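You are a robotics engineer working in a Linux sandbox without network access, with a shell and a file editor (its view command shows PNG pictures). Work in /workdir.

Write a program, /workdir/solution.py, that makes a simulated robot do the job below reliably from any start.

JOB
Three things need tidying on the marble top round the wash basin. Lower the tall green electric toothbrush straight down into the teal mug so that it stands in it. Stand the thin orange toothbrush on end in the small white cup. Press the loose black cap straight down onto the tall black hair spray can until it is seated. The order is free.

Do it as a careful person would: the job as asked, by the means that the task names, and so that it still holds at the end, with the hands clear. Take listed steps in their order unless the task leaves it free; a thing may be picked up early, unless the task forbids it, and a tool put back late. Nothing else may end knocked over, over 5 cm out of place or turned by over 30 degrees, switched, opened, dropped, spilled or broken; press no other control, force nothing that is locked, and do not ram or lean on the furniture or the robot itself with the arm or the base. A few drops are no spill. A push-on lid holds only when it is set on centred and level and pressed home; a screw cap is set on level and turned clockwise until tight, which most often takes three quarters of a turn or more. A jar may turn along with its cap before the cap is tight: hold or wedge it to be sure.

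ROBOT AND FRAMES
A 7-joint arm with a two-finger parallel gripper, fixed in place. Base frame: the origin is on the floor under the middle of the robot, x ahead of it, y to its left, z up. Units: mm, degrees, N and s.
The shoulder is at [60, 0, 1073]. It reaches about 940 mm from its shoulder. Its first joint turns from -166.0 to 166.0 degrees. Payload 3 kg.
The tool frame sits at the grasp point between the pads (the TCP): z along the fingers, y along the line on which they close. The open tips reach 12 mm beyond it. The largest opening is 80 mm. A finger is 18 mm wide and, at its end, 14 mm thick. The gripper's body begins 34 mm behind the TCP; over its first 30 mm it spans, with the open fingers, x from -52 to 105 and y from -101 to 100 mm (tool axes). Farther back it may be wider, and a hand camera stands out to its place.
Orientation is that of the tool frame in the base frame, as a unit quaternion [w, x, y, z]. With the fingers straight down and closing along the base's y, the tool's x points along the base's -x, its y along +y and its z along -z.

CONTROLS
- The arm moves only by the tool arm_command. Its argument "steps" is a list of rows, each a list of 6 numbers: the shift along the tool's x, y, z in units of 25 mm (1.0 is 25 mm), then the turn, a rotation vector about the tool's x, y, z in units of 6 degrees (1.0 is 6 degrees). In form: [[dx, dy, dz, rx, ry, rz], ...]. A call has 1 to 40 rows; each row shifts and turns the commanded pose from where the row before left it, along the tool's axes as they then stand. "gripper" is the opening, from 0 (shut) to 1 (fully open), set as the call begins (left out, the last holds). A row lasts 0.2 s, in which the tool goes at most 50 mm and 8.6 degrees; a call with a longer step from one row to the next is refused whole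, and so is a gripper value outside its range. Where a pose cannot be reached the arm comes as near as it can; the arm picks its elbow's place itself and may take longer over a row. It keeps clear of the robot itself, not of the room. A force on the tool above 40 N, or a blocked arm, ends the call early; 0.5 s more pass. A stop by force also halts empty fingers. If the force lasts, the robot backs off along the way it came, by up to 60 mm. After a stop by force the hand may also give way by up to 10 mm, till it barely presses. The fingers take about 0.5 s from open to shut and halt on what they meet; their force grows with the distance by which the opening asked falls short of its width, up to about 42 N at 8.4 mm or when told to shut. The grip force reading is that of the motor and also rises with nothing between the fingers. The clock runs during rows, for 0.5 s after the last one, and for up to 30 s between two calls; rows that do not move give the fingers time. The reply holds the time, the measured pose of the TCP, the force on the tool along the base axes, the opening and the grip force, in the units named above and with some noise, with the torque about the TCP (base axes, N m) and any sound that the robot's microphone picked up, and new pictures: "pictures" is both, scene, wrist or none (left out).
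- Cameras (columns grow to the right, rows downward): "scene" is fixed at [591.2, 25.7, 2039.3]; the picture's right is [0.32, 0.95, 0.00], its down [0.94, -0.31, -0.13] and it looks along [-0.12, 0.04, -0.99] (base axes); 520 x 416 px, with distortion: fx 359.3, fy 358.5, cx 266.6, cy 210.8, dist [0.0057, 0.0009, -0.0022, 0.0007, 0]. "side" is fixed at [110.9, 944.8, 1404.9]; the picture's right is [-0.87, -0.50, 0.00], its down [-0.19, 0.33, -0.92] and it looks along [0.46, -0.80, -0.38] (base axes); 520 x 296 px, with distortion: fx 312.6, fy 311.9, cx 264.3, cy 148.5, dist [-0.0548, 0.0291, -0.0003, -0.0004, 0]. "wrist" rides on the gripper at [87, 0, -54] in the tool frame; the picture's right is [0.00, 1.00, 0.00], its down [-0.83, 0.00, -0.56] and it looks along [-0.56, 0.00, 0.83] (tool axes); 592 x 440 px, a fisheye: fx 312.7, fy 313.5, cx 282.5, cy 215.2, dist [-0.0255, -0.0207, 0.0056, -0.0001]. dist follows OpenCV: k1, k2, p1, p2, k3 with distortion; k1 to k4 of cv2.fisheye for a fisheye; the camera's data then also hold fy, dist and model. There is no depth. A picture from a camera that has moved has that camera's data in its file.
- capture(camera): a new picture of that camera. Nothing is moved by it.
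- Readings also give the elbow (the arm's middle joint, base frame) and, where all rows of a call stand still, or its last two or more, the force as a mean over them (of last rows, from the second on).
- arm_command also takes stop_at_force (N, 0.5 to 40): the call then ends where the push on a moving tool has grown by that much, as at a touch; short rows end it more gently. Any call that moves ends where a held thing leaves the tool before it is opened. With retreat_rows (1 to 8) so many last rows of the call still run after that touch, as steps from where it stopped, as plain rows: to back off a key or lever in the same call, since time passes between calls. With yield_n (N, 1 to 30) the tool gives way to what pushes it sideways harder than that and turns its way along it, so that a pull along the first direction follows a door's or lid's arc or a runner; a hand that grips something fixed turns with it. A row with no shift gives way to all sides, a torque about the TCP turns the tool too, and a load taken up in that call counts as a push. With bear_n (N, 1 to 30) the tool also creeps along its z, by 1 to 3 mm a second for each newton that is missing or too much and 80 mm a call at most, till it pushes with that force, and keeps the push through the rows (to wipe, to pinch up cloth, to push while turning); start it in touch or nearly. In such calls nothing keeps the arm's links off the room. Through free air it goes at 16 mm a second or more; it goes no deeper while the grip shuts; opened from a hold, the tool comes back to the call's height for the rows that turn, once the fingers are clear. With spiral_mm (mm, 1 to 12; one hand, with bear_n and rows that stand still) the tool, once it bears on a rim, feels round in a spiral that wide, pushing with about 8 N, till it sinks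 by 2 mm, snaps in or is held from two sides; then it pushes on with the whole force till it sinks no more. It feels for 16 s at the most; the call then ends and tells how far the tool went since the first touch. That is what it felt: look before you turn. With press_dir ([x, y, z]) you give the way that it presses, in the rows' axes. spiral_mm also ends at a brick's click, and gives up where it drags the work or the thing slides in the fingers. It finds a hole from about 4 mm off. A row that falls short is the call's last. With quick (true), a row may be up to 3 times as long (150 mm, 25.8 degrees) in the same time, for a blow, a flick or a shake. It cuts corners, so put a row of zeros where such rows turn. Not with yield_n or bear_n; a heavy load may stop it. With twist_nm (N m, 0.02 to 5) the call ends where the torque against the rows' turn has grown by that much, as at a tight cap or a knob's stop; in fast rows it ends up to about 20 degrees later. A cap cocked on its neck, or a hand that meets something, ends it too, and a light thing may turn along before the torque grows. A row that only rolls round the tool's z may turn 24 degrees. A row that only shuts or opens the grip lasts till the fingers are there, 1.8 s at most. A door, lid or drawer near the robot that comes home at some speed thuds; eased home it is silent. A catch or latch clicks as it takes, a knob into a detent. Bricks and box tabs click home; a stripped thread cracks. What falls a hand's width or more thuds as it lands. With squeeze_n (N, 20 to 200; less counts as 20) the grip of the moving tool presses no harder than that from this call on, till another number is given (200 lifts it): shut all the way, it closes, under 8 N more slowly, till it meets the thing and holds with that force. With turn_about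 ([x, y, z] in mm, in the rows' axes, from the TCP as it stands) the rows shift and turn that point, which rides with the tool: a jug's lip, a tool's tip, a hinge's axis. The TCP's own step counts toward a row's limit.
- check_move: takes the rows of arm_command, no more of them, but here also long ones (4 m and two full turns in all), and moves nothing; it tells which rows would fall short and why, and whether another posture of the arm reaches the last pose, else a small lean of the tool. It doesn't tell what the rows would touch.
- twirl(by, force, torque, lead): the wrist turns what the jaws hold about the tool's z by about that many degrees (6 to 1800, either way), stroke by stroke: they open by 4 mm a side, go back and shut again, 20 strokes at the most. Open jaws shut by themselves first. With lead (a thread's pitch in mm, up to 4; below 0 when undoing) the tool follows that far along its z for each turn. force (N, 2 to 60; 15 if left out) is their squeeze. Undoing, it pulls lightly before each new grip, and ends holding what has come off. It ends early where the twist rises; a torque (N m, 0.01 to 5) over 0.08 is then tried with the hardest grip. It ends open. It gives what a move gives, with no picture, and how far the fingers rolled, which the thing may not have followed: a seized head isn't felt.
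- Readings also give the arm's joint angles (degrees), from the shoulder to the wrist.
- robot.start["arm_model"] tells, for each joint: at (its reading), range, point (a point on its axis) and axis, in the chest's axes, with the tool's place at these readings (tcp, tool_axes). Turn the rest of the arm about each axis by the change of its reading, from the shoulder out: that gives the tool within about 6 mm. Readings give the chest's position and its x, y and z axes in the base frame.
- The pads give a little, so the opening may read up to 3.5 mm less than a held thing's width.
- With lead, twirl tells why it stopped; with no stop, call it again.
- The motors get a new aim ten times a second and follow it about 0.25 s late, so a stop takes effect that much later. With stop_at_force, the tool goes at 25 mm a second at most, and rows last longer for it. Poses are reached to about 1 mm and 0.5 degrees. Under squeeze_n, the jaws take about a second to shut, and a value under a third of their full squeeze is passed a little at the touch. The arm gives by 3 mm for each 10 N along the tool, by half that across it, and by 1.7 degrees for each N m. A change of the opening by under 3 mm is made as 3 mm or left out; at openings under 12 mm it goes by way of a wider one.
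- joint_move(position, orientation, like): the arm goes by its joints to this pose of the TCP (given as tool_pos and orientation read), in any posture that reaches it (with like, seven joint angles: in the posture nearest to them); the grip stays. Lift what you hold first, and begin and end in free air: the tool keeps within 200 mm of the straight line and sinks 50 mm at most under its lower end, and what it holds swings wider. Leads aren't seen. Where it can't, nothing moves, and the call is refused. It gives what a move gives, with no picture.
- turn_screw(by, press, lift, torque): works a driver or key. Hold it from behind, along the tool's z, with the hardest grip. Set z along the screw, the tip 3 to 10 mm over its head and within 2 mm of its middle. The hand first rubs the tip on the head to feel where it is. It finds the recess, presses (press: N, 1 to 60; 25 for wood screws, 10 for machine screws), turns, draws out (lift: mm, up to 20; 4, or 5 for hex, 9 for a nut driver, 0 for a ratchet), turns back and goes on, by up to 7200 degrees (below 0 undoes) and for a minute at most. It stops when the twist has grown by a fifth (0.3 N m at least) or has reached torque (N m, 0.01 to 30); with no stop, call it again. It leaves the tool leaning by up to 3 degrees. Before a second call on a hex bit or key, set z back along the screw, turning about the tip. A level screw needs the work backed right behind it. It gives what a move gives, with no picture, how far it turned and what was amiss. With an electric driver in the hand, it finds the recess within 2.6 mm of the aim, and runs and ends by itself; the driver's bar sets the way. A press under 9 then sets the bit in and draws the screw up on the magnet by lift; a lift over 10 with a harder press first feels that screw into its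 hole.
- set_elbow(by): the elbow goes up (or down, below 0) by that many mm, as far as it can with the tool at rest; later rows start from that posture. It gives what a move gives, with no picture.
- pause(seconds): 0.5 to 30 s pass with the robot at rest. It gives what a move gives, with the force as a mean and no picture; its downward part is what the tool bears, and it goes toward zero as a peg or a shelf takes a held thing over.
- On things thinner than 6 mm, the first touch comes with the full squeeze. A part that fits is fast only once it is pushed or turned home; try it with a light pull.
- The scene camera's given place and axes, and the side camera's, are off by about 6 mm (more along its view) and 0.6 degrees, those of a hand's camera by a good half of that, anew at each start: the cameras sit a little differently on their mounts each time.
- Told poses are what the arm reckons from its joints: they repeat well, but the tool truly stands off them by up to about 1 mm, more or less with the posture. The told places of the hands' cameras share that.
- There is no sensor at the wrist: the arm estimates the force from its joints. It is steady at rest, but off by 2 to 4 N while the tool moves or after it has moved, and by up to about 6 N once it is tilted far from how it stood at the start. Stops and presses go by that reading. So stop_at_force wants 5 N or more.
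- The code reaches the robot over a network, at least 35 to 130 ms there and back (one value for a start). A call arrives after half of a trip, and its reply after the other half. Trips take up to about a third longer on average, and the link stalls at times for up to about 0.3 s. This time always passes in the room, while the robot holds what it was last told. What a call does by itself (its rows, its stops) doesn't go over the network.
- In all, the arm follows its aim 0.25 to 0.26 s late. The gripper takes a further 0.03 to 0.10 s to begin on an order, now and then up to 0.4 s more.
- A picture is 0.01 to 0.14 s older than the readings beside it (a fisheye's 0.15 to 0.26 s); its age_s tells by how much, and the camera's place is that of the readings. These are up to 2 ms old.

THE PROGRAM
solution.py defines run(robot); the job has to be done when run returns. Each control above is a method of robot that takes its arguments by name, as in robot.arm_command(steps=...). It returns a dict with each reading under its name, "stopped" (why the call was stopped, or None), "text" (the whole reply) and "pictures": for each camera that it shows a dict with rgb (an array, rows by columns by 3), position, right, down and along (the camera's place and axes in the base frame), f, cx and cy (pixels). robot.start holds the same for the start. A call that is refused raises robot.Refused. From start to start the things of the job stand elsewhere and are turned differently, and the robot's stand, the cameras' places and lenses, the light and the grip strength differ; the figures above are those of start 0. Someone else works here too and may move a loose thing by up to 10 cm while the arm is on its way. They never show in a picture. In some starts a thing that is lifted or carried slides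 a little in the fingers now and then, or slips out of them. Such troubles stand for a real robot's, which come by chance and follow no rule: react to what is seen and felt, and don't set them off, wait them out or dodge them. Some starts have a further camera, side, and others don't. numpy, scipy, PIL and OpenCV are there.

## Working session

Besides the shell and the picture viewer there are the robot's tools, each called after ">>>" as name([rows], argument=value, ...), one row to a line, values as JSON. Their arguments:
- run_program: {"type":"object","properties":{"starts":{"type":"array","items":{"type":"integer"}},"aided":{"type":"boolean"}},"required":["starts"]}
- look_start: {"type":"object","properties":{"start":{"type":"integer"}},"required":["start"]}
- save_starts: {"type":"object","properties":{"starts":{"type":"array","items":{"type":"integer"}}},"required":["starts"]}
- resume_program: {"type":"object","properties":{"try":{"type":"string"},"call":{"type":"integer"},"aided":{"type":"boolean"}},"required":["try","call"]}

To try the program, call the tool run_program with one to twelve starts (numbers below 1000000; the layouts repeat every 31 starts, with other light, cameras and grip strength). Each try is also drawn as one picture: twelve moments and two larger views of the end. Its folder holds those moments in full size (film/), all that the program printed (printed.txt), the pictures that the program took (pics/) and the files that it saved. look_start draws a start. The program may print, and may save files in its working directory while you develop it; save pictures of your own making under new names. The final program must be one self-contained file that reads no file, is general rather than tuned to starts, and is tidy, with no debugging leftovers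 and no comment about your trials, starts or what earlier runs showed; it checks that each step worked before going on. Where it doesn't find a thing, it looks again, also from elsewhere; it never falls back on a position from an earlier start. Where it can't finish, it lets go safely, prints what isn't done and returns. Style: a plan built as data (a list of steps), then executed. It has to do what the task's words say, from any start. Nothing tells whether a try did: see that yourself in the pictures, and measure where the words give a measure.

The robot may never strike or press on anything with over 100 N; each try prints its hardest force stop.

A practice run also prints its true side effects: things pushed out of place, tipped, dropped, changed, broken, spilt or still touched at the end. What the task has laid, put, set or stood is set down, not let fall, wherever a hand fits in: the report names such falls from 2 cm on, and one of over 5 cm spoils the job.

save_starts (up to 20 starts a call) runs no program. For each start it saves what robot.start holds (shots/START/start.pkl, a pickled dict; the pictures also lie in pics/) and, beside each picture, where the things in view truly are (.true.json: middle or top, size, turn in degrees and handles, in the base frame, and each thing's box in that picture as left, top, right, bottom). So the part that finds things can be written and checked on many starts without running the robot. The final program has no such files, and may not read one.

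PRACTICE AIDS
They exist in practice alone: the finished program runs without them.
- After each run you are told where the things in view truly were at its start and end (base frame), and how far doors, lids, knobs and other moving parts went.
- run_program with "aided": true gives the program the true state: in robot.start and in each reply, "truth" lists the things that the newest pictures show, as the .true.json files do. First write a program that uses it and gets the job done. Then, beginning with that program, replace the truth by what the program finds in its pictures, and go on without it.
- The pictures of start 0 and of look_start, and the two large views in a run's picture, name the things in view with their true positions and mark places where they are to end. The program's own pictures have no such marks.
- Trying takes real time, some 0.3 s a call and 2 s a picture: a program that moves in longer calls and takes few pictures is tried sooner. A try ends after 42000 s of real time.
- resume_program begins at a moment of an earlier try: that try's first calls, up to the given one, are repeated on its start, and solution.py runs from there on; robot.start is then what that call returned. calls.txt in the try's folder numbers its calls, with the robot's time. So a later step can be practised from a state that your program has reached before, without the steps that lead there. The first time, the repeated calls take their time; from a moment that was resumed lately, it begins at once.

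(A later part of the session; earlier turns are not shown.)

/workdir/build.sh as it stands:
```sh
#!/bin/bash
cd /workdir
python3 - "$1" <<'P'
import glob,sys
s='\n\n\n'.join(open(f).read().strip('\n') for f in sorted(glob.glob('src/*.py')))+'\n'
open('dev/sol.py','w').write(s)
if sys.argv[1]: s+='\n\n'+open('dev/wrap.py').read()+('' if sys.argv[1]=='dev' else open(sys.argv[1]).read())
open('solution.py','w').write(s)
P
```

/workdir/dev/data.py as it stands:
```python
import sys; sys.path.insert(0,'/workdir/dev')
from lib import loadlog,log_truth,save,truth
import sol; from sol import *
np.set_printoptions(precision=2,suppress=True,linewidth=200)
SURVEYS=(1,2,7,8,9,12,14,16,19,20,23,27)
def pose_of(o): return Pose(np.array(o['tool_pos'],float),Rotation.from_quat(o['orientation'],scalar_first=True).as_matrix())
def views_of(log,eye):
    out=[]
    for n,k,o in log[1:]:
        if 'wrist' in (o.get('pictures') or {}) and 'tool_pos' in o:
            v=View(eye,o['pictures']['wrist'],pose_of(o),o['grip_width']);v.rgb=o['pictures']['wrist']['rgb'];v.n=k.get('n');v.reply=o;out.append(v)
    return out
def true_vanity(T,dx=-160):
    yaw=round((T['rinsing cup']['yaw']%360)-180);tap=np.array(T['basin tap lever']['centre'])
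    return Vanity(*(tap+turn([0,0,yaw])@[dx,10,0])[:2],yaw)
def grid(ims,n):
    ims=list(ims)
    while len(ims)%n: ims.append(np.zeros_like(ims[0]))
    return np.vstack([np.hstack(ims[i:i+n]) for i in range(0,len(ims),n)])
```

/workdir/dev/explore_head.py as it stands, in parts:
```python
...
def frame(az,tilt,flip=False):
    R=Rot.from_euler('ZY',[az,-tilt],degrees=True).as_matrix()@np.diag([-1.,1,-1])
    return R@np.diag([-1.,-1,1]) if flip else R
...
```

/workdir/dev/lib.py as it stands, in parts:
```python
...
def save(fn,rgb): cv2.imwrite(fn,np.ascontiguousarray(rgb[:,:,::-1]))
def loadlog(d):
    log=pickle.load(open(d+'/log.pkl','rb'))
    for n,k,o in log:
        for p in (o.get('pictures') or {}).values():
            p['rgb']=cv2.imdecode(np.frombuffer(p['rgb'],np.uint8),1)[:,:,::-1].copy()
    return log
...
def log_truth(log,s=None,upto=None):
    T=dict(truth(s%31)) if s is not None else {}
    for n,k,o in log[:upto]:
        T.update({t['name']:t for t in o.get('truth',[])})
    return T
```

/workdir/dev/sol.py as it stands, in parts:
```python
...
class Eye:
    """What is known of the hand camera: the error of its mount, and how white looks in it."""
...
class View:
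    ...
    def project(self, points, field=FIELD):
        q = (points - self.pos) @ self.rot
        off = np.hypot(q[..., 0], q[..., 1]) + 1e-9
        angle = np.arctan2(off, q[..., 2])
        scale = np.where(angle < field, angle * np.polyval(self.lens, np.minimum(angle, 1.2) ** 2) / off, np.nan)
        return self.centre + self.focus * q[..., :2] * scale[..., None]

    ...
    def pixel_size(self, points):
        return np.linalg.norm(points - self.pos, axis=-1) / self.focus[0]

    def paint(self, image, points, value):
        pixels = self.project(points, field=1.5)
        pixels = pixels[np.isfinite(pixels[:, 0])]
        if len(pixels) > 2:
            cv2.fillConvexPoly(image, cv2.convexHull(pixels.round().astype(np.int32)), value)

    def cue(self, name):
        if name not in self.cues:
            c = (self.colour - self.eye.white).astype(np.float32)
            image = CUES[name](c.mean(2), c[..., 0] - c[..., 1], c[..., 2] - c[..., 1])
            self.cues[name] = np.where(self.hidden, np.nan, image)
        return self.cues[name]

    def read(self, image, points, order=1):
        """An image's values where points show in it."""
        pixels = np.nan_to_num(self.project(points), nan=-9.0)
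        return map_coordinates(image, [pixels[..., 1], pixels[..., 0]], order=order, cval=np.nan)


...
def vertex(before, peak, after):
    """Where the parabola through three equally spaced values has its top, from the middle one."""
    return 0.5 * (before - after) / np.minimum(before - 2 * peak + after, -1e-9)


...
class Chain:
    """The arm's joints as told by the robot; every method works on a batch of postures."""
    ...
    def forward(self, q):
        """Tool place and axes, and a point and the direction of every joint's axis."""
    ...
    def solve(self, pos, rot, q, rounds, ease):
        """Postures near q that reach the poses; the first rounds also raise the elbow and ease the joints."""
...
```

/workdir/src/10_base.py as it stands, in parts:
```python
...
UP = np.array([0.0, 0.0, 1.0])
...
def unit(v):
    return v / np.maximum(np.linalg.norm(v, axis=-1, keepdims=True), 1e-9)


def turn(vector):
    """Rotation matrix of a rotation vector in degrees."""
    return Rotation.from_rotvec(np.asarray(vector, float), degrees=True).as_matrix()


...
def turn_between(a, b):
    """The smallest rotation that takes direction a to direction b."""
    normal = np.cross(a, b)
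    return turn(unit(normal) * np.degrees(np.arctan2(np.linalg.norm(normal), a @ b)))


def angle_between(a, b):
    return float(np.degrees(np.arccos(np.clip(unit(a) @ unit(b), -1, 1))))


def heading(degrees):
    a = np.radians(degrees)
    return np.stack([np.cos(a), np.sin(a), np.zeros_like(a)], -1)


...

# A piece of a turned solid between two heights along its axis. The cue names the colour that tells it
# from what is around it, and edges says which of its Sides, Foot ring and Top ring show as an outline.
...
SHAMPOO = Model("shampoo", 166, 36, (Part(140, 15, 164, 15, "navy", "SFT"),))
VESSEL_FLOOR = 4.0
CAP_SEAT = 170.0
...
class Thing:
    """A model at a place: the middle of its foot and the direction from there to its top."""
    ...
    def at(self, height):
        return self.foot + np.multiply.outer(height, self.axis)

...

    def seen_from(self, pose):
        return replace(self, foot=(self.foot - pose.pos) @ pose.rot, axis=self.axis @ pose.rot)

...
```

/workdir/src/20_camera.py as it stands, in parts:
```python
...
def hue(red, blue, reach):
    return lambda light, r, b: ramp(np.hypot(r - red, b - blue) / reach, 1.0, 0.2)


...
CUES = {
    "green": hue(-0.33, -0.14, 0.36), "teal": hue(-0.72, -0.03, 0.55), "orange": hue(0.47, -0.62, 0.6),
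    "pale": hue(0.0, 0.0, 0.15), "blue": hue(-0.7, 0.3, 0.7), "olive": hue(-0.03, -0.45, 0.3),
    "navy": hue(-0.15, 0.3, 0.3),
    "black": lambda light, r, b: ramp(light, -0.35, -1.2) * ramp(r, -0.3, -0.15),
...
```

```bash
cd /workdir; cat > src/30_vision.py <<'E'
# ---------------------------------------------------------------- finding things by their outlines

Edge = namedtuple("Edge", "points normals cue radius")


def outline(model, feet, axes, camera):
    """The edges that a model shows to a camera, for a batch of places: points and outward normals."""
    feet, axes = feet[:, None], axes[:, None]
    level = np.sum((camera - feet) * axes, -1)
    radial = camera - feet - level[..., None] * axes
    near = unit(radial)
    sideways = np.cross(axes, near)
    arc = np.linspace(-0.85, 0.85, 7)
    for part in model.parts:
        slope = (part.r1 - part.r0) / max(part.h1 - part.h0, 1)
        graze = np.arccos(np.clip((part.r0 + slope * (level - part.h0)) / np.linalg.norm(radial, axis=-1), -1, 1))
        front, back = arc * graze, np.pi + arc * (np.pi - graze)
        count = max(int((part.h1 - part.h0) / 12), 3)
        along = np.tile(part.h0 + (np.arange(count) + 0.5) / count * (part.h1 - part.h0), 2)
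        curves = {"S": (along, graze * np.repeat([-1, 1], count)),
                  "F": (part.h0, np.where(level > part.h0, front, back)),
                  "T": (part.h1, np.where(level > part.h1, back, front)),
                  "f": (part.h0, front / 2), "t": (part.h1, front / 2),
                  "R": (part.h1, np.linspace(0, 2 * np.pi, 16, endpoint=False) + 0 * graze)}
        for kind in part.edges:
            height, angle = np.reshape(curves[kind][0], (-1, 1)), curves[kind][1][..., None]
            spoke = np.cos(angle) * near + np.sin(angle) * sideways
            points = feet + height * axes + (part.r0 + slope * (height - part.h0)) * spoke
            normals = unit(np.cross(axes + slope * spoke if kind == "S" else np.cross(axes, spoke), points - camera))
            middle = feet + axes * (part.h0 + part.h1) / 2 + part.r0 * spoke * (kind in "ft")
            normals *= np.sign(np.sum(normals * (points - middle), -1, keepdims=True))
            yield Edge(points, normals, part.cue, (part.r0 + part.r1) / 2)


def cover(view, things):
    """For each pixel, the distance to the nearest of the things that shows there."""
    image = np.full(view.hidden.shape, 1e4, np.float32)
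    for thing in sorted(things, key=lambda thing: -np.linalg.norm(thing.foot - view.pos)):
        for rings in thing.rings(grow=2):
            view.paint(image, rings, float(np.linalg.norm(rings.mean(0) - view.pos)))
    return image


def uncovered(view, covers, points):
    return view.read(covers, points, order=0) > np.linalg.norm(points - view.pos, axis=-1)


class Sight:
    """Some views in which to find one thing, with the other things that may hide it."""

    def __init__(self, views, model, others):
        self.model, self.views = model, [(view, cover(view, others)) for view in views]

    def contrast(self, feet, axes, width):
        """For a batch of places: the mean step in colour across the outline, and how many outlines' worth shows."""
        total, seen, count = 0.0, 0.0, 0
        for view, covers in self.views:
            for edge in outline(self.model, feet, axes, view.pos):
                reach = np.maximum(width, 2 * view.pixel_size(edge.points))[..., None]
                outer = edge.points + edge.normals * (np.minimum(reach, 1.3) if edge.cue == "hollow" else reach)
                inner = edge.points - edge.normals * np.minimum(reach, edge.radius)
                step = view.read(view.cue(edge.cue), inner) - view.read(view.cue(edge.cue), outer)
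                shown = np.isfinite(step) & uncovered(view, covers, edge.points)
                total += np.where(shown, np.clip(step, -0.3, 0.6), 0).sum(1) / 0.6
                seen, count = seen + shown.sum(1), count + shown.shape[1]
        return total / np.maximum(seen, 0.35 * count / len(self.views)), seen / count * len(self.views)

    def judge(self, thing):
        score, shown = self.contrast(thing.foot[None], thing.axis[None], 2.0)
        return float(score[0]), float(shown[0])

    def edges(self, thing, reach):
        """The edges found near the outline: model points, normals, offsets along these, and weights."""
        found, steps = [], np.linspace(-1, 1, 29)
        for view, covers in self.views:
            for edge in outline(self.model, thing.foot[None], thing.axis[None], view.pos):
                points, normals = edge.points[0], edge.normals[0]
                pixel = view.pixel_size(points)
                offsets = np.outer(np.maximum(reach, 3 * pixel) + 1.5 * pixel, steps)
                values = view.read(view.cue(edge.cue), points[:, None] + normals[:, None] * offsets[..., None])
                fall = np.nan_to_num(values[:, :-4] - values[:, 4:], nan=-1.0)
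                rows, k = np.arange(len(points)), (fall * (1 - 0.5 * steps[2:-2] ** 2))[:, 1:-1].argmax(1) + 1
                before, peak, after = fall[rows, k - 1], fall[rows, k], fall[rows, k + 1]
                offset = offsets[rows, k + 2] + np.clip(vertex(before, peak, after), -1, 1) * (offsets[:, 1] - offsets[:, 0])
                good = (peak > 0.06) & (np.minimum(before, after) > -0.5) & uncovered(view, covers, points)
                weight = np.sqrt(np.clip(peak / 0.3, 0, 1)) / (pixel + 0.3)
                found.append(np.column_stack([points, normals, offset, weight])[good])
        found = np.vstack(found)
        return found[:, :3], found[:, 3:6], found[:, 6], found[:, 7]

    def fit(self, thing, freedom, reach=8.0):
        """The thing moved, within its freedom, until its outline lies on the edges."""
        start, moved = thing, np.zeros(6)
        pivot = start.at(self.model.height / 2) if freedom.pivot is None else freedom.pivot
        shifts, turns = freedom.frame * freedom.shift, freedom.frame * np.radians(freedom.turn)
        for reach in (reach, reach / 2, reach / 4, 1.5):
            points, normals, offsets, weights = self.edges(thing, reach)
            rows = np.hstack([normals @ shifts, np.cross(points - pivot, normals) @ turns]) * weights[:, None]
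            step, scale = np.zeros(6), np.maximum(reach * weights / 2, 1.0)
            for narrowing in (2.0, 1.0, 0.7, 0.5, 0.5):
                trust = 1 / (1 + ((offsets * weights - rows @ step) / (scale * narrowing + 0.3)) ** 2)
                step = np.linalg.solve((rows.T * trust) @ rows + np.eye(6), rows.T @ (trust * offsets * weights) - moved)
            moved += step
            rot = turn(np.degrees(turns @ moved[3:]))
            thing = replace(start, foot=pivot + shifts @ moved[:3] + rot @ (start.foot - pivot), axis=rot @ start.axis)
        return thing

    def search(self, feet, axes, freedom, width=5.0):
        """The best fit among a batch of places, with its score."""
        part = self.model.parts[0]
        core = feet[:, None] + axes[:, None] * np.linspace(part.h0, self.model.core, 6)[1:, None]
        colour = sum(np.nan_to_num(view.read(view.cue(part.cue), core), nan=0.2).mean(1) for view, _ in self.views)
        likely = np.argsort(-colour)[:2500]
        scores, _ = self.contrast(feet[likely], axes[likely], width)
        results, tried = [], []
        for k in likely[np.argsort(-scores)[:150]]:
            guess = Thing(self.model, feet[k], axes[k])
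            if len(tried) < 4 and all(guess.offset(other) > 15 for other in tried):
                tried.append(guess)
                thing = self.fit(guess, freedom)
                results.append((thing, self.judge(thing)[0]))
        return max(results, key=lambda result: result[1])


# How far a fit may shift and turn a thing along and about the axes of a frame.
Freedom = namedtuple("Freedom", "shift turn frame pivot", defaults=(np.eye(3), None))
STANDING = Freedom((10, 10, 0), (0, 0, 0))
LYING = Freedom((10, 10, 0), (0, 0, 8))
LOOSE = Freedom((10, 10, 10), (8, 8, 8))
E
python3 - <<'E'
s=open('/workdir/src/10_base.py').read()
a=s.index('# A piece of a turned solid');b=s.index('VESSEL_FLOOR')
s=s[:a]+'''# A piece of a turned solid between two heights along its axis. The cue names the colour that tells it from
# what is around it. Its edges are the Sides, the Foot ring, the Top ring or a whole Ring; f and t bound a label.
Part = namedtuple("Part", "h0 r0 h1 r1 cue edges")
# The bulk lists cylinders (h0, h1, radius) that contain the thing; up to the core it has its first part's colour.
Model = namedtuple("Model", "name height core bulk parts")

ELECTRIC = Model("electric toothbrush", 218, 135, ((0, 141, 15), (141, 190, 5), (190, 218, 10)), (
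    Part(0, 14.2, 100, 14.5, "green", "SF"), Part(100, 14.5, 139, 11.8, "green", "ST"),
    Part(146, 4.6, 190, 3.8, "pale", "S")))
BRUSH = Model("orange toothbrush", 180, 130, ((0, 150, 6), (150, 180, 9)), (
    Part(1, 3, 10, 5.9, "orange", "SF"), Part(10, 5.9, 102, 5.9, "orange", "S"),
    Part(102, 6.0, 140, 3.1, "orange", "S"), Part(140, 3.1, 150, 4.6, "orange", "S")))
MUG = Model("teal mug", 95, 90, ((0, 95, 35),), (Part(0, 28.5, 95, 34.5, "teal", "SFT"),))
CUP = Model("white cup", 70, 70, ((0, 70, 30),), (
    Part(70, 30, 70, 30, "pale", "R"), Part(30, 28, 70, 30, "pale", "S"), Part(70, 27.5, 70, 27.5, "hollow", "R")))
CAN = Model("spray can", 198, 160, ((0, 175, 24), (175, 198, 12)), (
    Part(0, 23.5, 169, 23.5, "black", "SFT"), Part(186, 7, 198, 7, "bright", "ST")))
CAP = Model("black cap", 40, 35, ((0, 40, 24),), (Part(0, 24, 40, 23.3, "black", "SFT"),))
SOAP = Model("soap dispenser", 188, 70, ((0, 140, 40), (140, 188, 30)), (Part(4, 30, 85, 30, "blue", "SF"),))
GEL = Model("shower gel", 197, 95, ((0, 165, 43), (165, 197, 20)), (
    Part(55, 27, 90, 27, "olive", "ft"), Part(178, 18, 194, 18, "pale", "ST")))
SHAMPOO = Model("shampoo", 166, 160, ((0, 135, 36), (135, 166, 20)), (Part(135, 17, 164, 17, "navy", "SFT"),))
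'''+s[b:]
s=s.replace('''    def seen_from(self''','''    def rings(self, grow=0.0):
        """For each cylinder of the bulk, points round both its ends."""
        spokes = heading(np.arange(0, 360, 30.0)) @ turn_between(UP, self.axis).T
        return [(self.at(np.array([h0, h1]))[:, None] + (r + grow) * spokes).reshape(-1, 3) for h0, h1, r in self.model.bulk]

    def seen_from(self''')
open('/workdir/src/10_base.py','w').write(s)
E
cat >> dev/data.py <<'E'
NAMES={'electric toothbrush':ELECTRIC,'toothbrush':BRUSH,'tooth mug':MUG,'rinsing cup':CUP,'hair spray can':CAN,'hair spray can cap':CAP,'shower gel bottle':GEL}
def true_things(T):
    out={}
    for n,m in NAMES.items():
        if n not in T: continue
        t=T[n];c=np.array(t.get('top',t.get('centre')),float)
        if m is BRUSH: a=heading(float(t['yaw']));out[m]=Thing(m,np.array([*c[:2],885])-90*a,a)
        else: out[m]=Thing(m,np.array([*c[:2],880]),UP)
    for n,m in (('shampoo flip cap',SHAMPOO),('soap dispenser pump',SOAP)):
        if n in T: out[m]=Thing(m,np.array([*T[n]['centre'][:2],880.]),UP)
    return out
def draw(v,things,k=1,im=None,col=(255,255,0)):
    if im is None: im=cv2.resize(v.rgb,None,fx=k,fy=k,interpolation=cv2.INTER_CUBIC)
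    for t in things:
        for e in outline(t.model,t.foot[None],t.axis[None],v.pos):
            for p in v.project(e.points[0]):
                if np.isfinite(p[0]): cv2.circle(im,tuple(((p+.5)*k-.5).round().astype(int).tolist()),1,col,-1)
    return im
E
./build.sh; cat > tmp/t4.py <<'E'
import sys,time,pickle; sys.path.insert(0,'/workdir/dev')
from data import *
eyes=pickle.load(open('tmp/eyes.pkl','rb'));ims=[]
for s in (1,14):
    log=loadlog(f'runs/007_start{s}');eye=Eye();eye.mount_error,eye.white=eyes[s];V=views_of(log,eye);T=log_truth(log,s);th=true_things(T)
    ims+=[draw(V[3],th.values(),2)[:500,100:1000],draw(V[2],th.values(),2)[350:850,0:900]]
save('tmp/a.png',grid(ims,2))
E
python3 tmp/t4.py
```

```text
(no output)
```

View /workdir/tmp/a.png

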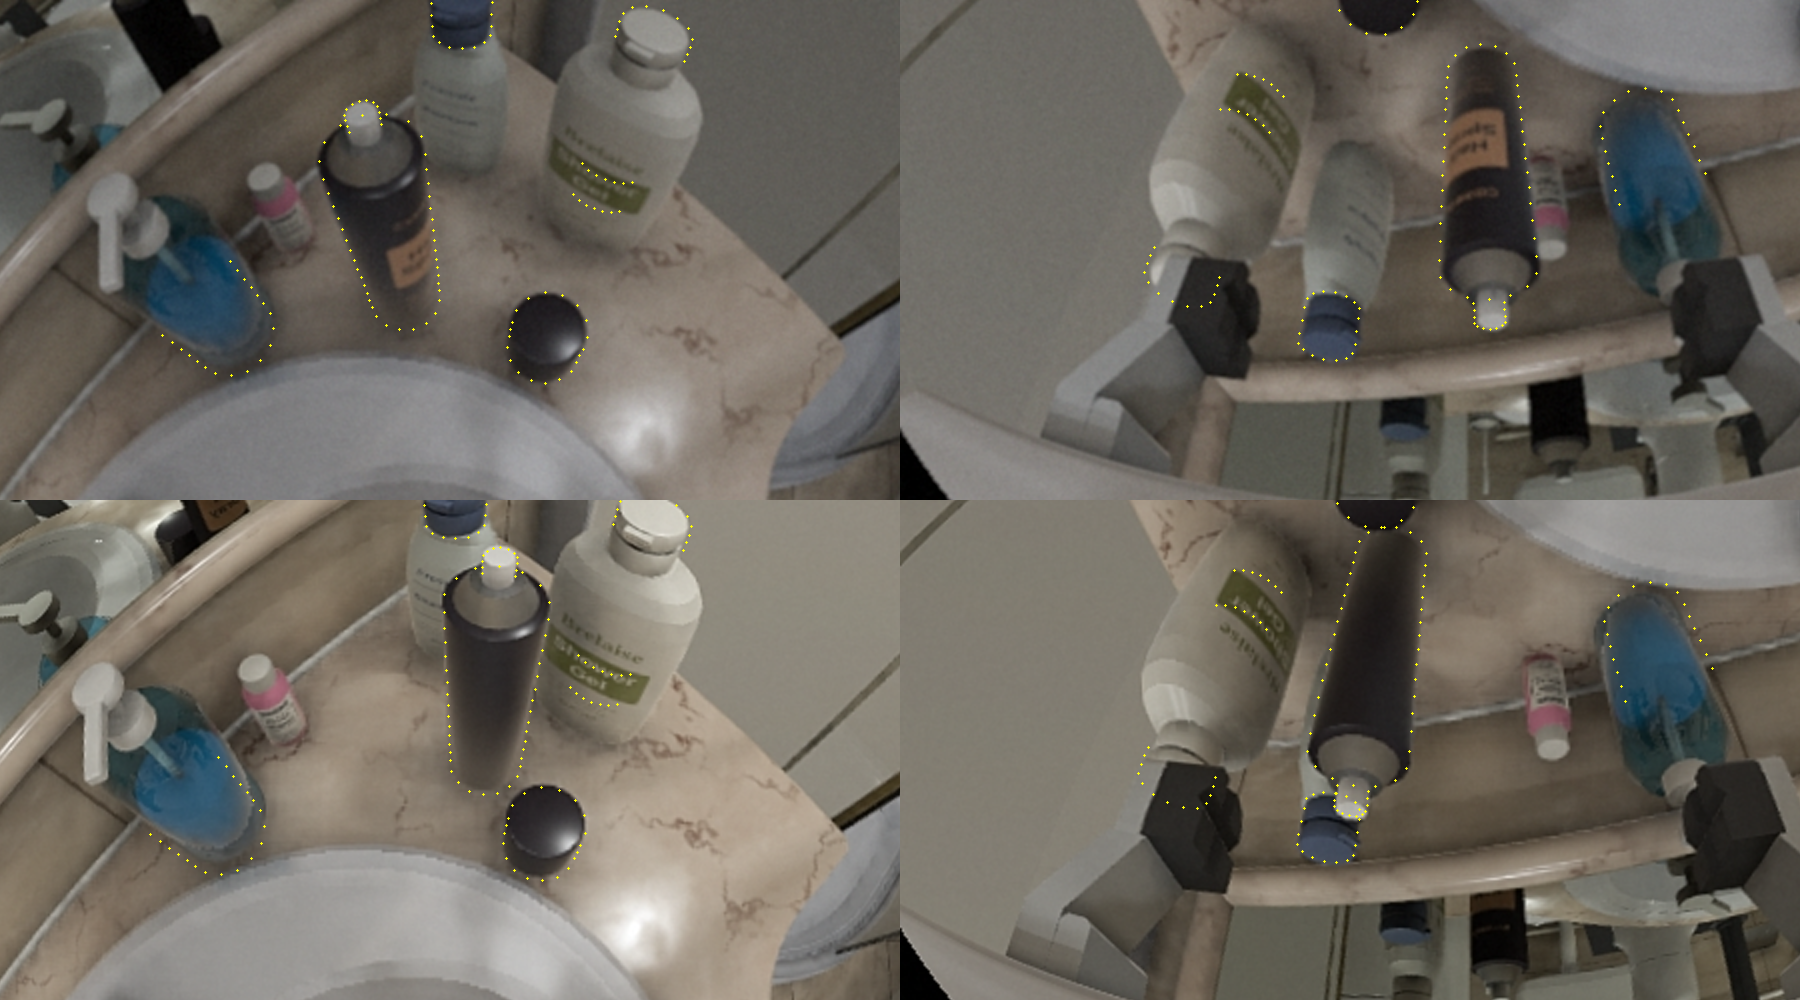

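```bash
cd /workdir; python3 - <<'E'
s=open('/workdir/src/10_base.py').read()
s=s.replace('''Part(0, 23.5, 169, 23.5, "black", "SFT"), Part(186, 7, 198, 7, "bright", "ST")))''','''Part(0, 23.5, 168, 23.5, "black", "SFT"), Part(169, 18.5, 169, 18.5, "bright", "R"),
    Part(186, 7, 198, 7, "bright", "ST")))''')
s=s.replace('Part(55, 27, 90, 27, "olive", "ft")','Part(58, 28, 90, 28, "olive", "ft")').replace('Part(4, 30, 85, 30, "blue", "SF")','Part(15, 27, 90, 29, "blue", "SFT")')
s=s.replace('VESSEL_FLOOR = 4.0','ROSE = Model("rose water", 88, 68, ((0, 88, 17),), (Part(55, 13, 70, 13, "pink", "SF"),))\nVESSEL_FLOOR = 4.0')
open('/workdir/src/10_base.py','w').write(s)
s=open('/workdir/src/20_camera.py').read()
s=s.replace('''"navy": hue(-0.15, 0.3, 0.3),''','''"navy": hue(-0.15, 0.3, 0.3), "pink": hue(0.45, 0.15, 0.4),''')
open('/workdir/src/20_camera.py','w').write(s)
E
./build.sh; cat > tmp/t5.py <<'E'
import sys,time,pickle; sys.path.insert(0,'/workdir/dev')
from data import *
eyes=pickle.load(open('tmp/eyes.pkl','rb'));ims=[]
MS=(MUG,ELECTRIC,CUP,BRUSH,CAN,SOAP,GEL,SHAMPOO,CAP,ROSE)
print('   ',*[f'{m.name[:20]:20s}' for m in MS])
for s in SURVEYS:
    log=loadlog(f'runs/007_start{s}');eye=Eye();eye.mount_error,eye.white=eyes[s];V=views_of(log,eye);T=log_truth(log,s);th=true_things(T);van=true_vanity(T)
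    spots=van.spots(6,0);K={};row=[];t0=time.time()
    for m in MS:
        si=Sight(V,m,K.values())
        free=spots[np.all([np.linalg.norm((spots-o.foot)[:,:2],axis=1)>o.model.bulk[0][2] for o in K.values() if o.model is not BRUSH]+[spots[:,0]>-1e9],0)]
        if m is BRUSH:
            mid=free+[0,0,5];c=sum(np.nan_to_num(v.read(v.cue('orange'),mid)) for v in V);mid=mid[np.argsort(-c)[:150]]
            ax=np.repeat(heading(np.arange(0,360,6.)),len(mid),0);t,sc=si.search(np.tile(mid,(60,1))-ax*70,ax,LYING)
        else: t,sc=si.search(free,np.tile(UP,(len(free),1)),STANDING)
        K[m]=t
    for m in MS:
        si=Sight(V,m,[o for o in K.values() if o.model is not m]);t=K[m]=si.fit(K[m],LYING if m is BRUSH else STANDING,4);sc=si.judge(t)[0]
        if m is BRUSH: d=t.at(90)-th[m].at(90);e=f'{d@th[m].axis:5.1f}{d@np.cross(UP,th[m].axis):5.1f}{angle_between(t.axis,th[m].axis):4.1f}'
        else: d=van.rot.T@(t.foot-th[m].foot if m in th else t.foot-K[CAP].foot);e=f'{d[0]:6.1f} {d[1]:6.1f} '
        row.append(f'{e} {sc:4.2f}|')
    print(f'{s:3d}',*row,f'{time.time()-t0:.0f}s')
E
python3 tmp/t5.py
```

```text
    teal mug             electric toothbrush  white cup            orange toothbrush    spray can            soap dispenser       shower gel           shampoo              black cap            rose water          
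  1    3.7    3.7  0.79|    1.4    2.7  0.86|    2.1    2.8  0.71|   1.6  1.8 0.4 0.99|    1.6    0.5  0.61|   12.4   -3.8  0.62|    0.0   -5.7  0.53|    2.9   -0.5  0.74|    1.2    1.4  0.84|  184.2   62.1  0.86| 4s
  2    0.9    1.9  0.78|    0.6    2.4  1.00|   -0.4    0.7  0.76|  -0.5 -0.0 0.0 0.99|    0.2   -1.4  0.55|   10.2   -5.5  0.61|   -3.7   -7.8  0.49|    0.7   -1.9  0.86|   -1.0   -0.5  0.91|  183.6   62.1  0.86| 4s
  7    2.8    1.3  0.84|    2.6    0.4  0.92|    1.9    1.3  0.74|   1.1 -1.4 0.1 0.99|    2.2   -0.5  0.57|   11.0   -4.5  0.63|   -1.5   -8.1  0.59|    2.2   -1.6  0.83|    1.7    0.2  0.85|  184.3   62.1  0.83| 4s
  8    2.7   -0.3  0.72|    1.7   -1.3  0.91|    1.6   -1.3  0.74|   0.2  0.2 1.2 0.78|    1.4   -2.0  0.53|   11.5   -7.0  0.60|   -5.8  -10.5  0.49|    1.6   -2.2  0.78|    1.7   -2.0  0.92|  182.9   63.7  0.87| 4s
  9    2.9    3.0  0.75|    0.4    1.0  0.78|    0.7    2.4  0.66|   1.6 -1.2 0.3 0.95|    1.4   -0.3  0.53|   12.5   -5.0  0.62|   -2.8   -7.6  0.51|    3.1   -1.7  0.79|    0.9    1.2  0.82|  184.2   60.9  0.83| 4s
 12   -2.1    1.0  0.82|    1.1    0.1  0.90|    0.2    0.0  0.76|   0.2 -1.3 0.3 0.99|    0.2   -2.5  0.63|    9.9   -7.5  0.60|   -1.1   -8.2  0.51|    0.9   -3.7  0.84|   -0.7   -1.7  0.81|  183.7   61.4  0.86| 4s
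 14    3.7    1.3  0.82|    2.2    0.1  0.88|    2.5    0.2  0.76|  -1.5  0.9 0.4 0.96|    3.2   -1.5  0.56|   12.4   -6.5  0.59|    1.1   -7.7  0.56|    3.8   -2.3  0.80|    2.7   -0.8  0.79|  183.7   61.7  0.87| 4s
 16    3.6    1.1  0.72|    1.0    0.1  0.95|    2.0   -0.2  0.76|  -1.3 -0.4 0.1 0.98|    4.8   -2.2  0.57|   10.4   -6.7  0.59|    3.1   -8.2  0.59|    4.0   -3.3  0.83|    1.9   -2.1  0.89|  184.4   62.3  0.86| 4s
 19    3.8    2.3  0.71|    1.7    0.5  0.82|    1.4    1.3  0.67|   2.8 -0.1 0.2 0.96|    3.6   -0.7  0.42|   12.9   -5.5  0.63|   -0.4   -7.7  0.51|    4.0   -2.1  0.72|    1.7    0.1  0.82|  184.2   61.9  0.76| 4s
 20    1.5    2.6  0.84|   -0.1    1.0  0.86|    0.4    1.9  0.75|   1.0 -1.0 0.6 0.98|    2.0    0.5  0.49|   10.0   -4.8  0.62|    1.2   -5.9  0.58|    2.0   -0.5  0.87|    0.6    0.8  0.84|  183.8   61.7  0.81| 4s
 23    1.8    3.7  0.72|    0.7    1.9  0.92|    0.1    0.9  0.79| -26.8 -1.3179.1 0.71|    1.1    0.2  0.59|    9.5   -4.6  0.59|    0.2   -6.0  0.59|    2.3   -0.9  0.82|    0.2    0.6  0.88|  184.2   63.7  0.82| 4s
 27    1.9    0.8  0.74|    2.0   -0.8  0.85|    1.7   -0.7  0.78|  -1.6  1.2 0.5 0.98|    1.4   -1.8  0.47|    8.8   -6.3  0.61|   -3.7   -8.6  0.65|    1.2   -2.8  0.78|    0.5   -1.1  0.89|  184.1   62.8  0.77| 4s
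```

```bash
cd /workdir; cat > tmp/t6.py <<'E'
import sys,time,pickle,collections; sys.path.insert(0,'/workdir/dev')
from data import *
eyes=pickle.load(open('tmp/eyes.pkl','rb'));acc=collections.defaultdict(list);ims=[]
for s in SURVEYS:
    log=loadlog(f'runs/007_start{s}');eye=Eye();eye.mount_error,eye.white=eyes[s];V=views_of(log,eye);T=log_truth(log,s);th=true_things(T);van=true_vanity(T)
    if s in (23,8,12,14): 
        for v in (V[1],V[4]):
            u=v.project(th[BRUSH].at(90));ims.append(cv2.getRectSubPix(draw(v,[th[m] for m in (MUG,CUP,BRUSH,ELECTRIC)],2),(450,450),tuple((u*2).tolist())))
    for m in (MUG,ELECTRIC,CUP,BRUSH,CAN,CAP):
        for i,p in enumerate(m.parts):
            for k in p.edges:
                mm=m._replace(parts=(p._replace(edges=k),))
                for j,v in enumerate(V):
                    P,N,o,w=Sight([v],mm,[t for t in th.values() if t.model is not m]).edges(replace(th[m],model=mm),3)
                    if len(o)>3: acc[m.name,i,k,j].append(np.mean(np.sort(o)[len(o)//6:len(o)-len(o)//6]))
keys=sorted({k[:3] for k in acc})
for k in keys: print(k,*[f'{np.median(acc[k+(j,)]):5.1f}' if acc[k+(j,)] else '  -  ' for j in range(5)])
save('tmp/a.png',grid(ims,4))
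E
python3 tmp/t6.py
```

```text
('black cap', 0, 'F')  -1.9   -    -1.4  -1.9   -  
('black cap', 0, 'S')  -1.9   -    -1.2  -0.8   -  
('black cap', 0, 'T')  -1.3   -     0.1  -0.3   -  
('electric toothbrush', 0, 'F')  -3.2  -1.3   -     -    -1.1
('electric toothbrush', 0, 'S')  -1.3  -0.5   -     -    -0.9
('electric toothbrush', 1, 'S')  -0.7  -0.7   -     -    -0.9
('electric toothbrush', 1, 'T')  -2.6  -0.2   -     -    -0.9
('electric toothbrush', 2, 'S')   0.5  -0.3   -     -    -0.3
('orange toothbrush', 0, 'F')  -1.8  -0.2   0.2  -0.9  -0.4
('orange toothbrush', 0, 'S')  -0.5   0.3  -0.6   0.1   0.0
('orange toothbrush', 1, 'S')  -1.3   0.1  -1.4  -0.9  -0.1
('orange toothbrush', 2, 'S')  -0.5  -0.3  -0.2   -    -0.3
('orange toothbrush', 3, 'S')  -0.2  -0.4  -0.0   0.1  -0.5
('spray can', 0, 'F')  -3.1   -    -2.7  -2.2   -  
('spray can', 0, 'S')  -2.9   -    -2.1  -2.1   -  
('spray can', 0, 'T')   0.7   -     0.9   0.2   -  
('spray can', 1, 'R')  -0.8   -    -0.5   0.0   -  
('spray can', 2, 'S')   0.4   -     0.2   0.3   -  
('spray can', 2, 'T')   1.0   -     0.8   0.3   -  
('teal mug', 0, 'F')  -3.9  -2.2   -     -    -2.4
('teal mug', 0, 'S')  -4.2  -2.9   -     -    -3.2
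('teal mug', 0, 'T')  -2.3  -1.0   -     -    -1.0
('white cup', 0, 'R')   1.4   0.4   -     -     0.7
('white cup', 1, 'S')  -0.3  -1.0   -     -    -1.1
('white cup', 2, 'R')  -2.7  -1.1   -     -    -1.2
```

View /workdir/tmp/a.png

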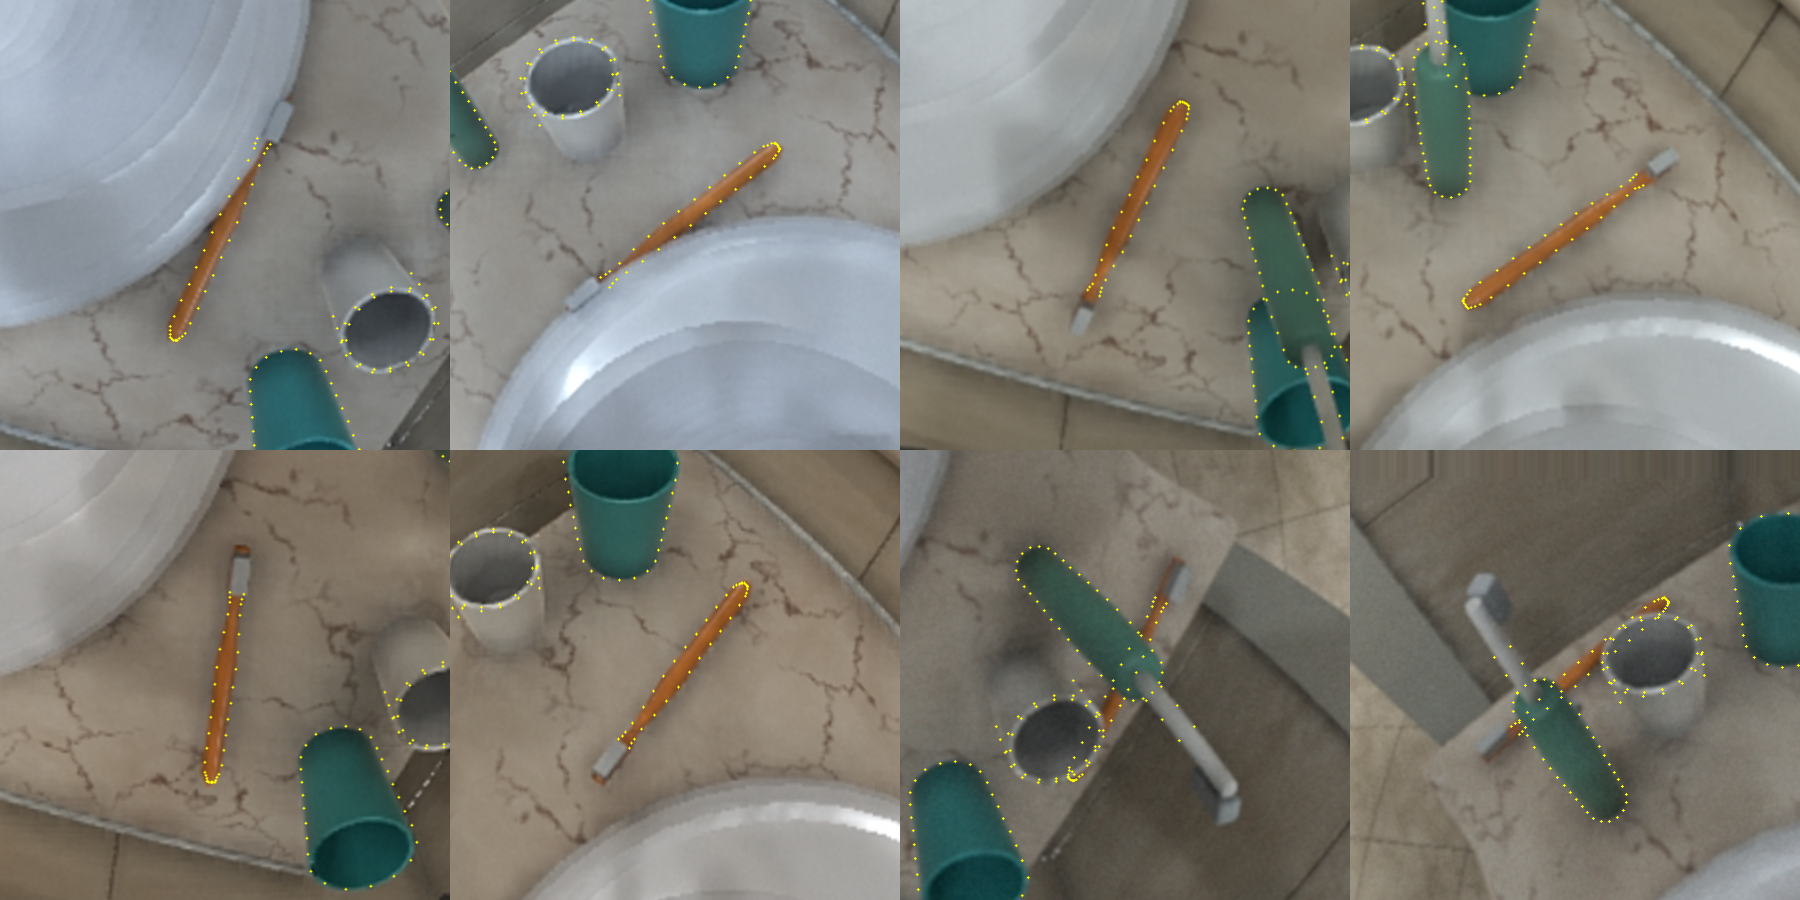

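```bash
cd /workdir; python3 - <<'E'
s=open('/workdir/src/30_vision.py').read()
s=s.replace('Edge = namedtuple("Edge", "points normals cue radius")','Edge = namedtuple("Edge", "points normals part")')
s=s.replace('yield Edge(points, normals, part.cue, (part.r0 + part.r1) / 2)','yield Edge(points, normals, part)')
s=s.replace('''                outer = edge.points + edge.normals * (np.minimum(reach, 1.3) if edge.cue == "hollow" else reach)
                inner = edge.points - edge.normals * np.minimum(reach, edge.radius)
                step = view.read(view.cue(edge.cue), inner) - view.read(view.cue(edge.cue), outer)''','''                part, cue = edge.part, view.cue(edge.part.cue)
                outer = edge.points + edge.normals * (np.minimum(reach, 1.8) if part.cue == "hollow" else reach)
                inner = edge.points - edge.normals * np.minimum(reach, (part.r0 + part.r1) / 2)
                step = view.read(cue, inner) - view.read(cue, outer)''')
s=s.replace('view.cue(edge.cue), points[:, None]','view.cue(edge.part.cue), points[:, None]')
s=s.replace('''        """The edges found near the outline: model points, normals, offsets along these, and weights."""''','''        """The edges found near the outline: model points, normals, offsets along these, and weights.

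        Blur makes a part look thicker or thinner; the last result holds each part's effect on the offsets.
        """''')
s=s.replace('''                found.append(np.column_stack([points, normals, offset, weight])[good])''','''                blur = np.outer(pixel + 0.3, [part is edge.part for part in self.model.parts])
                found.append(np.column_stack([points, normals, offset, weight, blur])[good])''')
s=s.replace('found[:, 6], found[:, 7]\n','found[:, 6], found[:, 7], found[:, 8:]\n')
a=s.index('        for reach in (reach, reach / 2');b=s.index('            rot = turn(np.degrees(turns')
s=s[:a]+'''        for reach in (reach, reach / 2, reach / 4, 1.5):
            points, normals, offsets, weights, blur = self.edges(thing, reach)
            rows = np.hstack([normals @ shifts, np.cross(points - pivot, normals) @ turns, 0.4 * blur]) * weights[:, None]
            wanted, prior = offsets * weights, np.append(moved, np.zeros(blur.shape[1]))
            step, scale = 0 * prior, np.maximum(reach * weights / 2, 1.0)
            for narrowing in (2.0, 1.0, 0.7, 0.5, 0.5):
                trust = 1 / (1 + ((wanted - rows @ step) / (scale * narrowing + 0.3)) ** 2)
                step = np.linalg.solve((rows.T * trust) @ rows + np.eye(len(step)), rows.T @ (trust * wanted) - prior)
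            moved += step[:6]
'''+s[b:]
s=s.replace('if len(tried) < 4 and','if len(tried) < 5 and')
open('/workdir/src/30_vision.py','w').write(s)
s=open('/workdir/src/10_base.py').read()
s=s.replace('Part(0, 28.5, 95, 34.5, "teal", "SFT")','Part(0, 27.3, 95, 33.5, "teal", "SFT")').replace('Part(70, 27.5, 70, 27.5, "hollow", "R")','Part(70, 27, 70, 27, "hollow", "R")').replace('Part(30, 28, 70, 30, "pale", "S")','Part(30, 27, 70, 29.5, "pale", "S")')
s=s.replace('Part(0, 23.5, 168, 23.5, "black", "SFT")','Part(0, 22.7, 170, 22.7, "black", "SFT")').replace('Part(0, 24, 40, 23.3, "black", "SFT")','Part(0, 23.7, 40, 23.5, "black", "SFT")')
s=s.replace('Part(140, 3.1, 150, 4.6, "orange", "S")))','Part(140, 3.1, 150, 4.6, "orange", "S"),\n    Part(154, 6, 176, 6, "pale", "S")))')
open('/workdir/src/10_base.py','w').write(s)
s=open('/workdir/src/20_camera.py').read()
s=s.replace('hue(-0.72, -0.03, 0.55)','hue(-0.72, -0.03, 0.68)')
open('/workdir/src/20_camera.py','w').write(s)
E
./build.sh; python3 tmp/t5.py; python3 - <<'E'
import sys; sys.path.insert(0,'/workdir/dev')
from data import *
import lib
st=lib.start(0);ch=Chain(st);q=np.array([[0,0,0,90,0,90,0.]]);p,r,P,A=ch.forward(q);print(p,r,P[0],A[0],sep='\n')
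E
```

```text
    teal mug             electric toothbrush  white cup            orange toothbrush    spray can            soap dispenser       shower gel           shampoo              black cap            rose water          
  1    1.6    2.0  0.97|    1.4    1.8  0.86|    1.7    1.9  0.77|   1.6  2.0 0.6 0.87|    1.2    0.8  0.64|   12.4   -3.5  0.62|    0.1   -5.6  0.53|    1.2    0.5  0.77|    1.0    1.3  0.85|  185.6   61.2  0.81| 4s
  2   -1.0   -0.0  0.97|    0.2    1.7  1.00|   -0.6    0.3  0.79|  -0.7  0.2 0.2 0.85|   -0.8   -0.6  0.62|    9.8   -5.6  0.61|   -3.7   -7.8  0.49|   -0.3   -1.3  0.86|   -1.3   -0.3  0.91|  185.9   61.4  0.77| 4s
  7    1.3    0.1  0.98|    2.2    0.1  0.92|    1.6    0.8  0.77|   0.9 -1.4 0.1 0.95|    1.8   -0.3  0.60|   11.0   -4.5  0.63|   -1.5   -8.0  0.59|    1.4   -0.9  0.81|    1.5    0.2  0.86|  185.3   61.2  0.81| 4s
  8    0.3   -2.1  0.95|    1.4   -2.0  0.92|    1.3   -1.7  0.78|   0.2 -0.3 1.7 0.75|    1.3   -2.3  0.56|   10.0   -6.2  0.59|   -5.9  -10.6  0.49|    0.7   -2.0  0.77|    1.2   -1.7  0.92|  183.9   63.1  0.82| 4s
  9    0.1    1.2  0.96|    0.4    1.0  0.78|    0.3    1.4  0.72|   1.4 -1.3 0.5 0.84|    0.9    0.4  0.57|   12.5   -5.0  0.62|   -3.3   -7.8  0.51|    2.0   -0.6  0.78|    0.8    0.4  0.85|  186.4   61.4  0.74| 4s
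 12   -0.1   -0.9  0.97|    0.5   -0.5  0.89|   -0.0   -0.5  0.79|  -0.1 -1.2 0.1 0.82|   -0.2   -2.4  0.67|    9.8   -7.3  0.61|   -0.1   -7.8  0.52|   -0.2   -2.8  0.83|   -1.1   -1.6  0.82|  186.3   61.2  0.78| 5s
 14    2.0   -0.1  0.96|    2.2   -0.4  0.89|    2.3   -0.2  0.79|  -1.9  0.7 0.6 0.92|    2.8   -1.2  0.61|   10.2   -6.1  0.59|    2.6   -7.3  0.56|    2.8   -1.4  0.79|    2.3   -0.7  0.80|  186.1   61.5  0.79| 4s
 16    2.2   -1.0  0.94|    1.0   -0.6  0.95|    1.8   -0.7  0.79|  -1.6 -0.5 0.1 0.85|    3.4   -2.0  0.62|   10.1   -6.6  0.59|    3.2   -8.1  0.59|    3.1   -2.5  0.81|    1.7   -2.0  0.90|  186.1   61.3  0.82| 4s
 19    1.1    0.3  0.95|    1.2   -0.2  0.82|    1.2    0.5  0.72|   2.4 -0.0 0.4 0.83|    2.1   -0.7  0.47|   12.6   -5.5  0.63|   -0.7   -7.7  0.51|    2.5   -0.9  0.71|    1.5    0.0  0.83|  186.5   61.3  0.66| 4s
 20   -0.3    1.4  0.97|   -0.1    0.9  0.86|   -0.1    1.4  0.79|   0.6 -1.1 0.9 0.88|    0.9    0.5  0.53|    9.9   -4.7  0.62|    1.4   -5.8  0.58|    1.1    0.3  0.87|    0.3    0.7  0.85|  186.0   61.4  0.72| 4s
 23    0.2    1.0  0.96|    0.3    1.1  0.92|    0.2    1.2  0.79| -26.5 -2.2178.2 0.64|    0.6    0.5  0.61|    7.4   -4.3  0.58|    0.4   -5.9  0.59|    1.2   -0.1  0.81|   -0.0    0.7  0.88|  185.0   62.5  0.83| 4s
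 27    1.6   -1.3  0.95|    1.8   -1.2  0.84|    1.6   -1.0  0.81|  -1.7  1.0 0.9 0.88|    0.2   -1.6  0.53|    8.8   -6.2  0.61|   -3.6   -8.6  0.65|    0.1   -1.6  0.79|    0.2   -1.0  0.89|  185.6   61.2  0.78| 5s
[[ 614.52   -0.28 1264.5 ]]
[[[-1.  0.  0.]
  [ 0.  1. -0.]
  [-0. -0. -1.]]]
[[  60.     -0.02 1073.  ]
 [  60.     -0.02 1073.  ]
 [  59.98    0.01 1389.02]
 [ 142.49   -0.09 1388.97]
 [ 526.47   -0.26 1471.57]
 [ 526.47   -0.26 1471.57]
 [ 614.51   -0.21 1364.5 ]]
[[ 0.  0.  1.]
 [ 0.  1.  0.]
 [-0. -0.  1.]
 [ 0.  1. -0.]
 [ 1. -0.  0.]
 [ 0.  1. -0.]
 [ 0. -0. -1.]]
```

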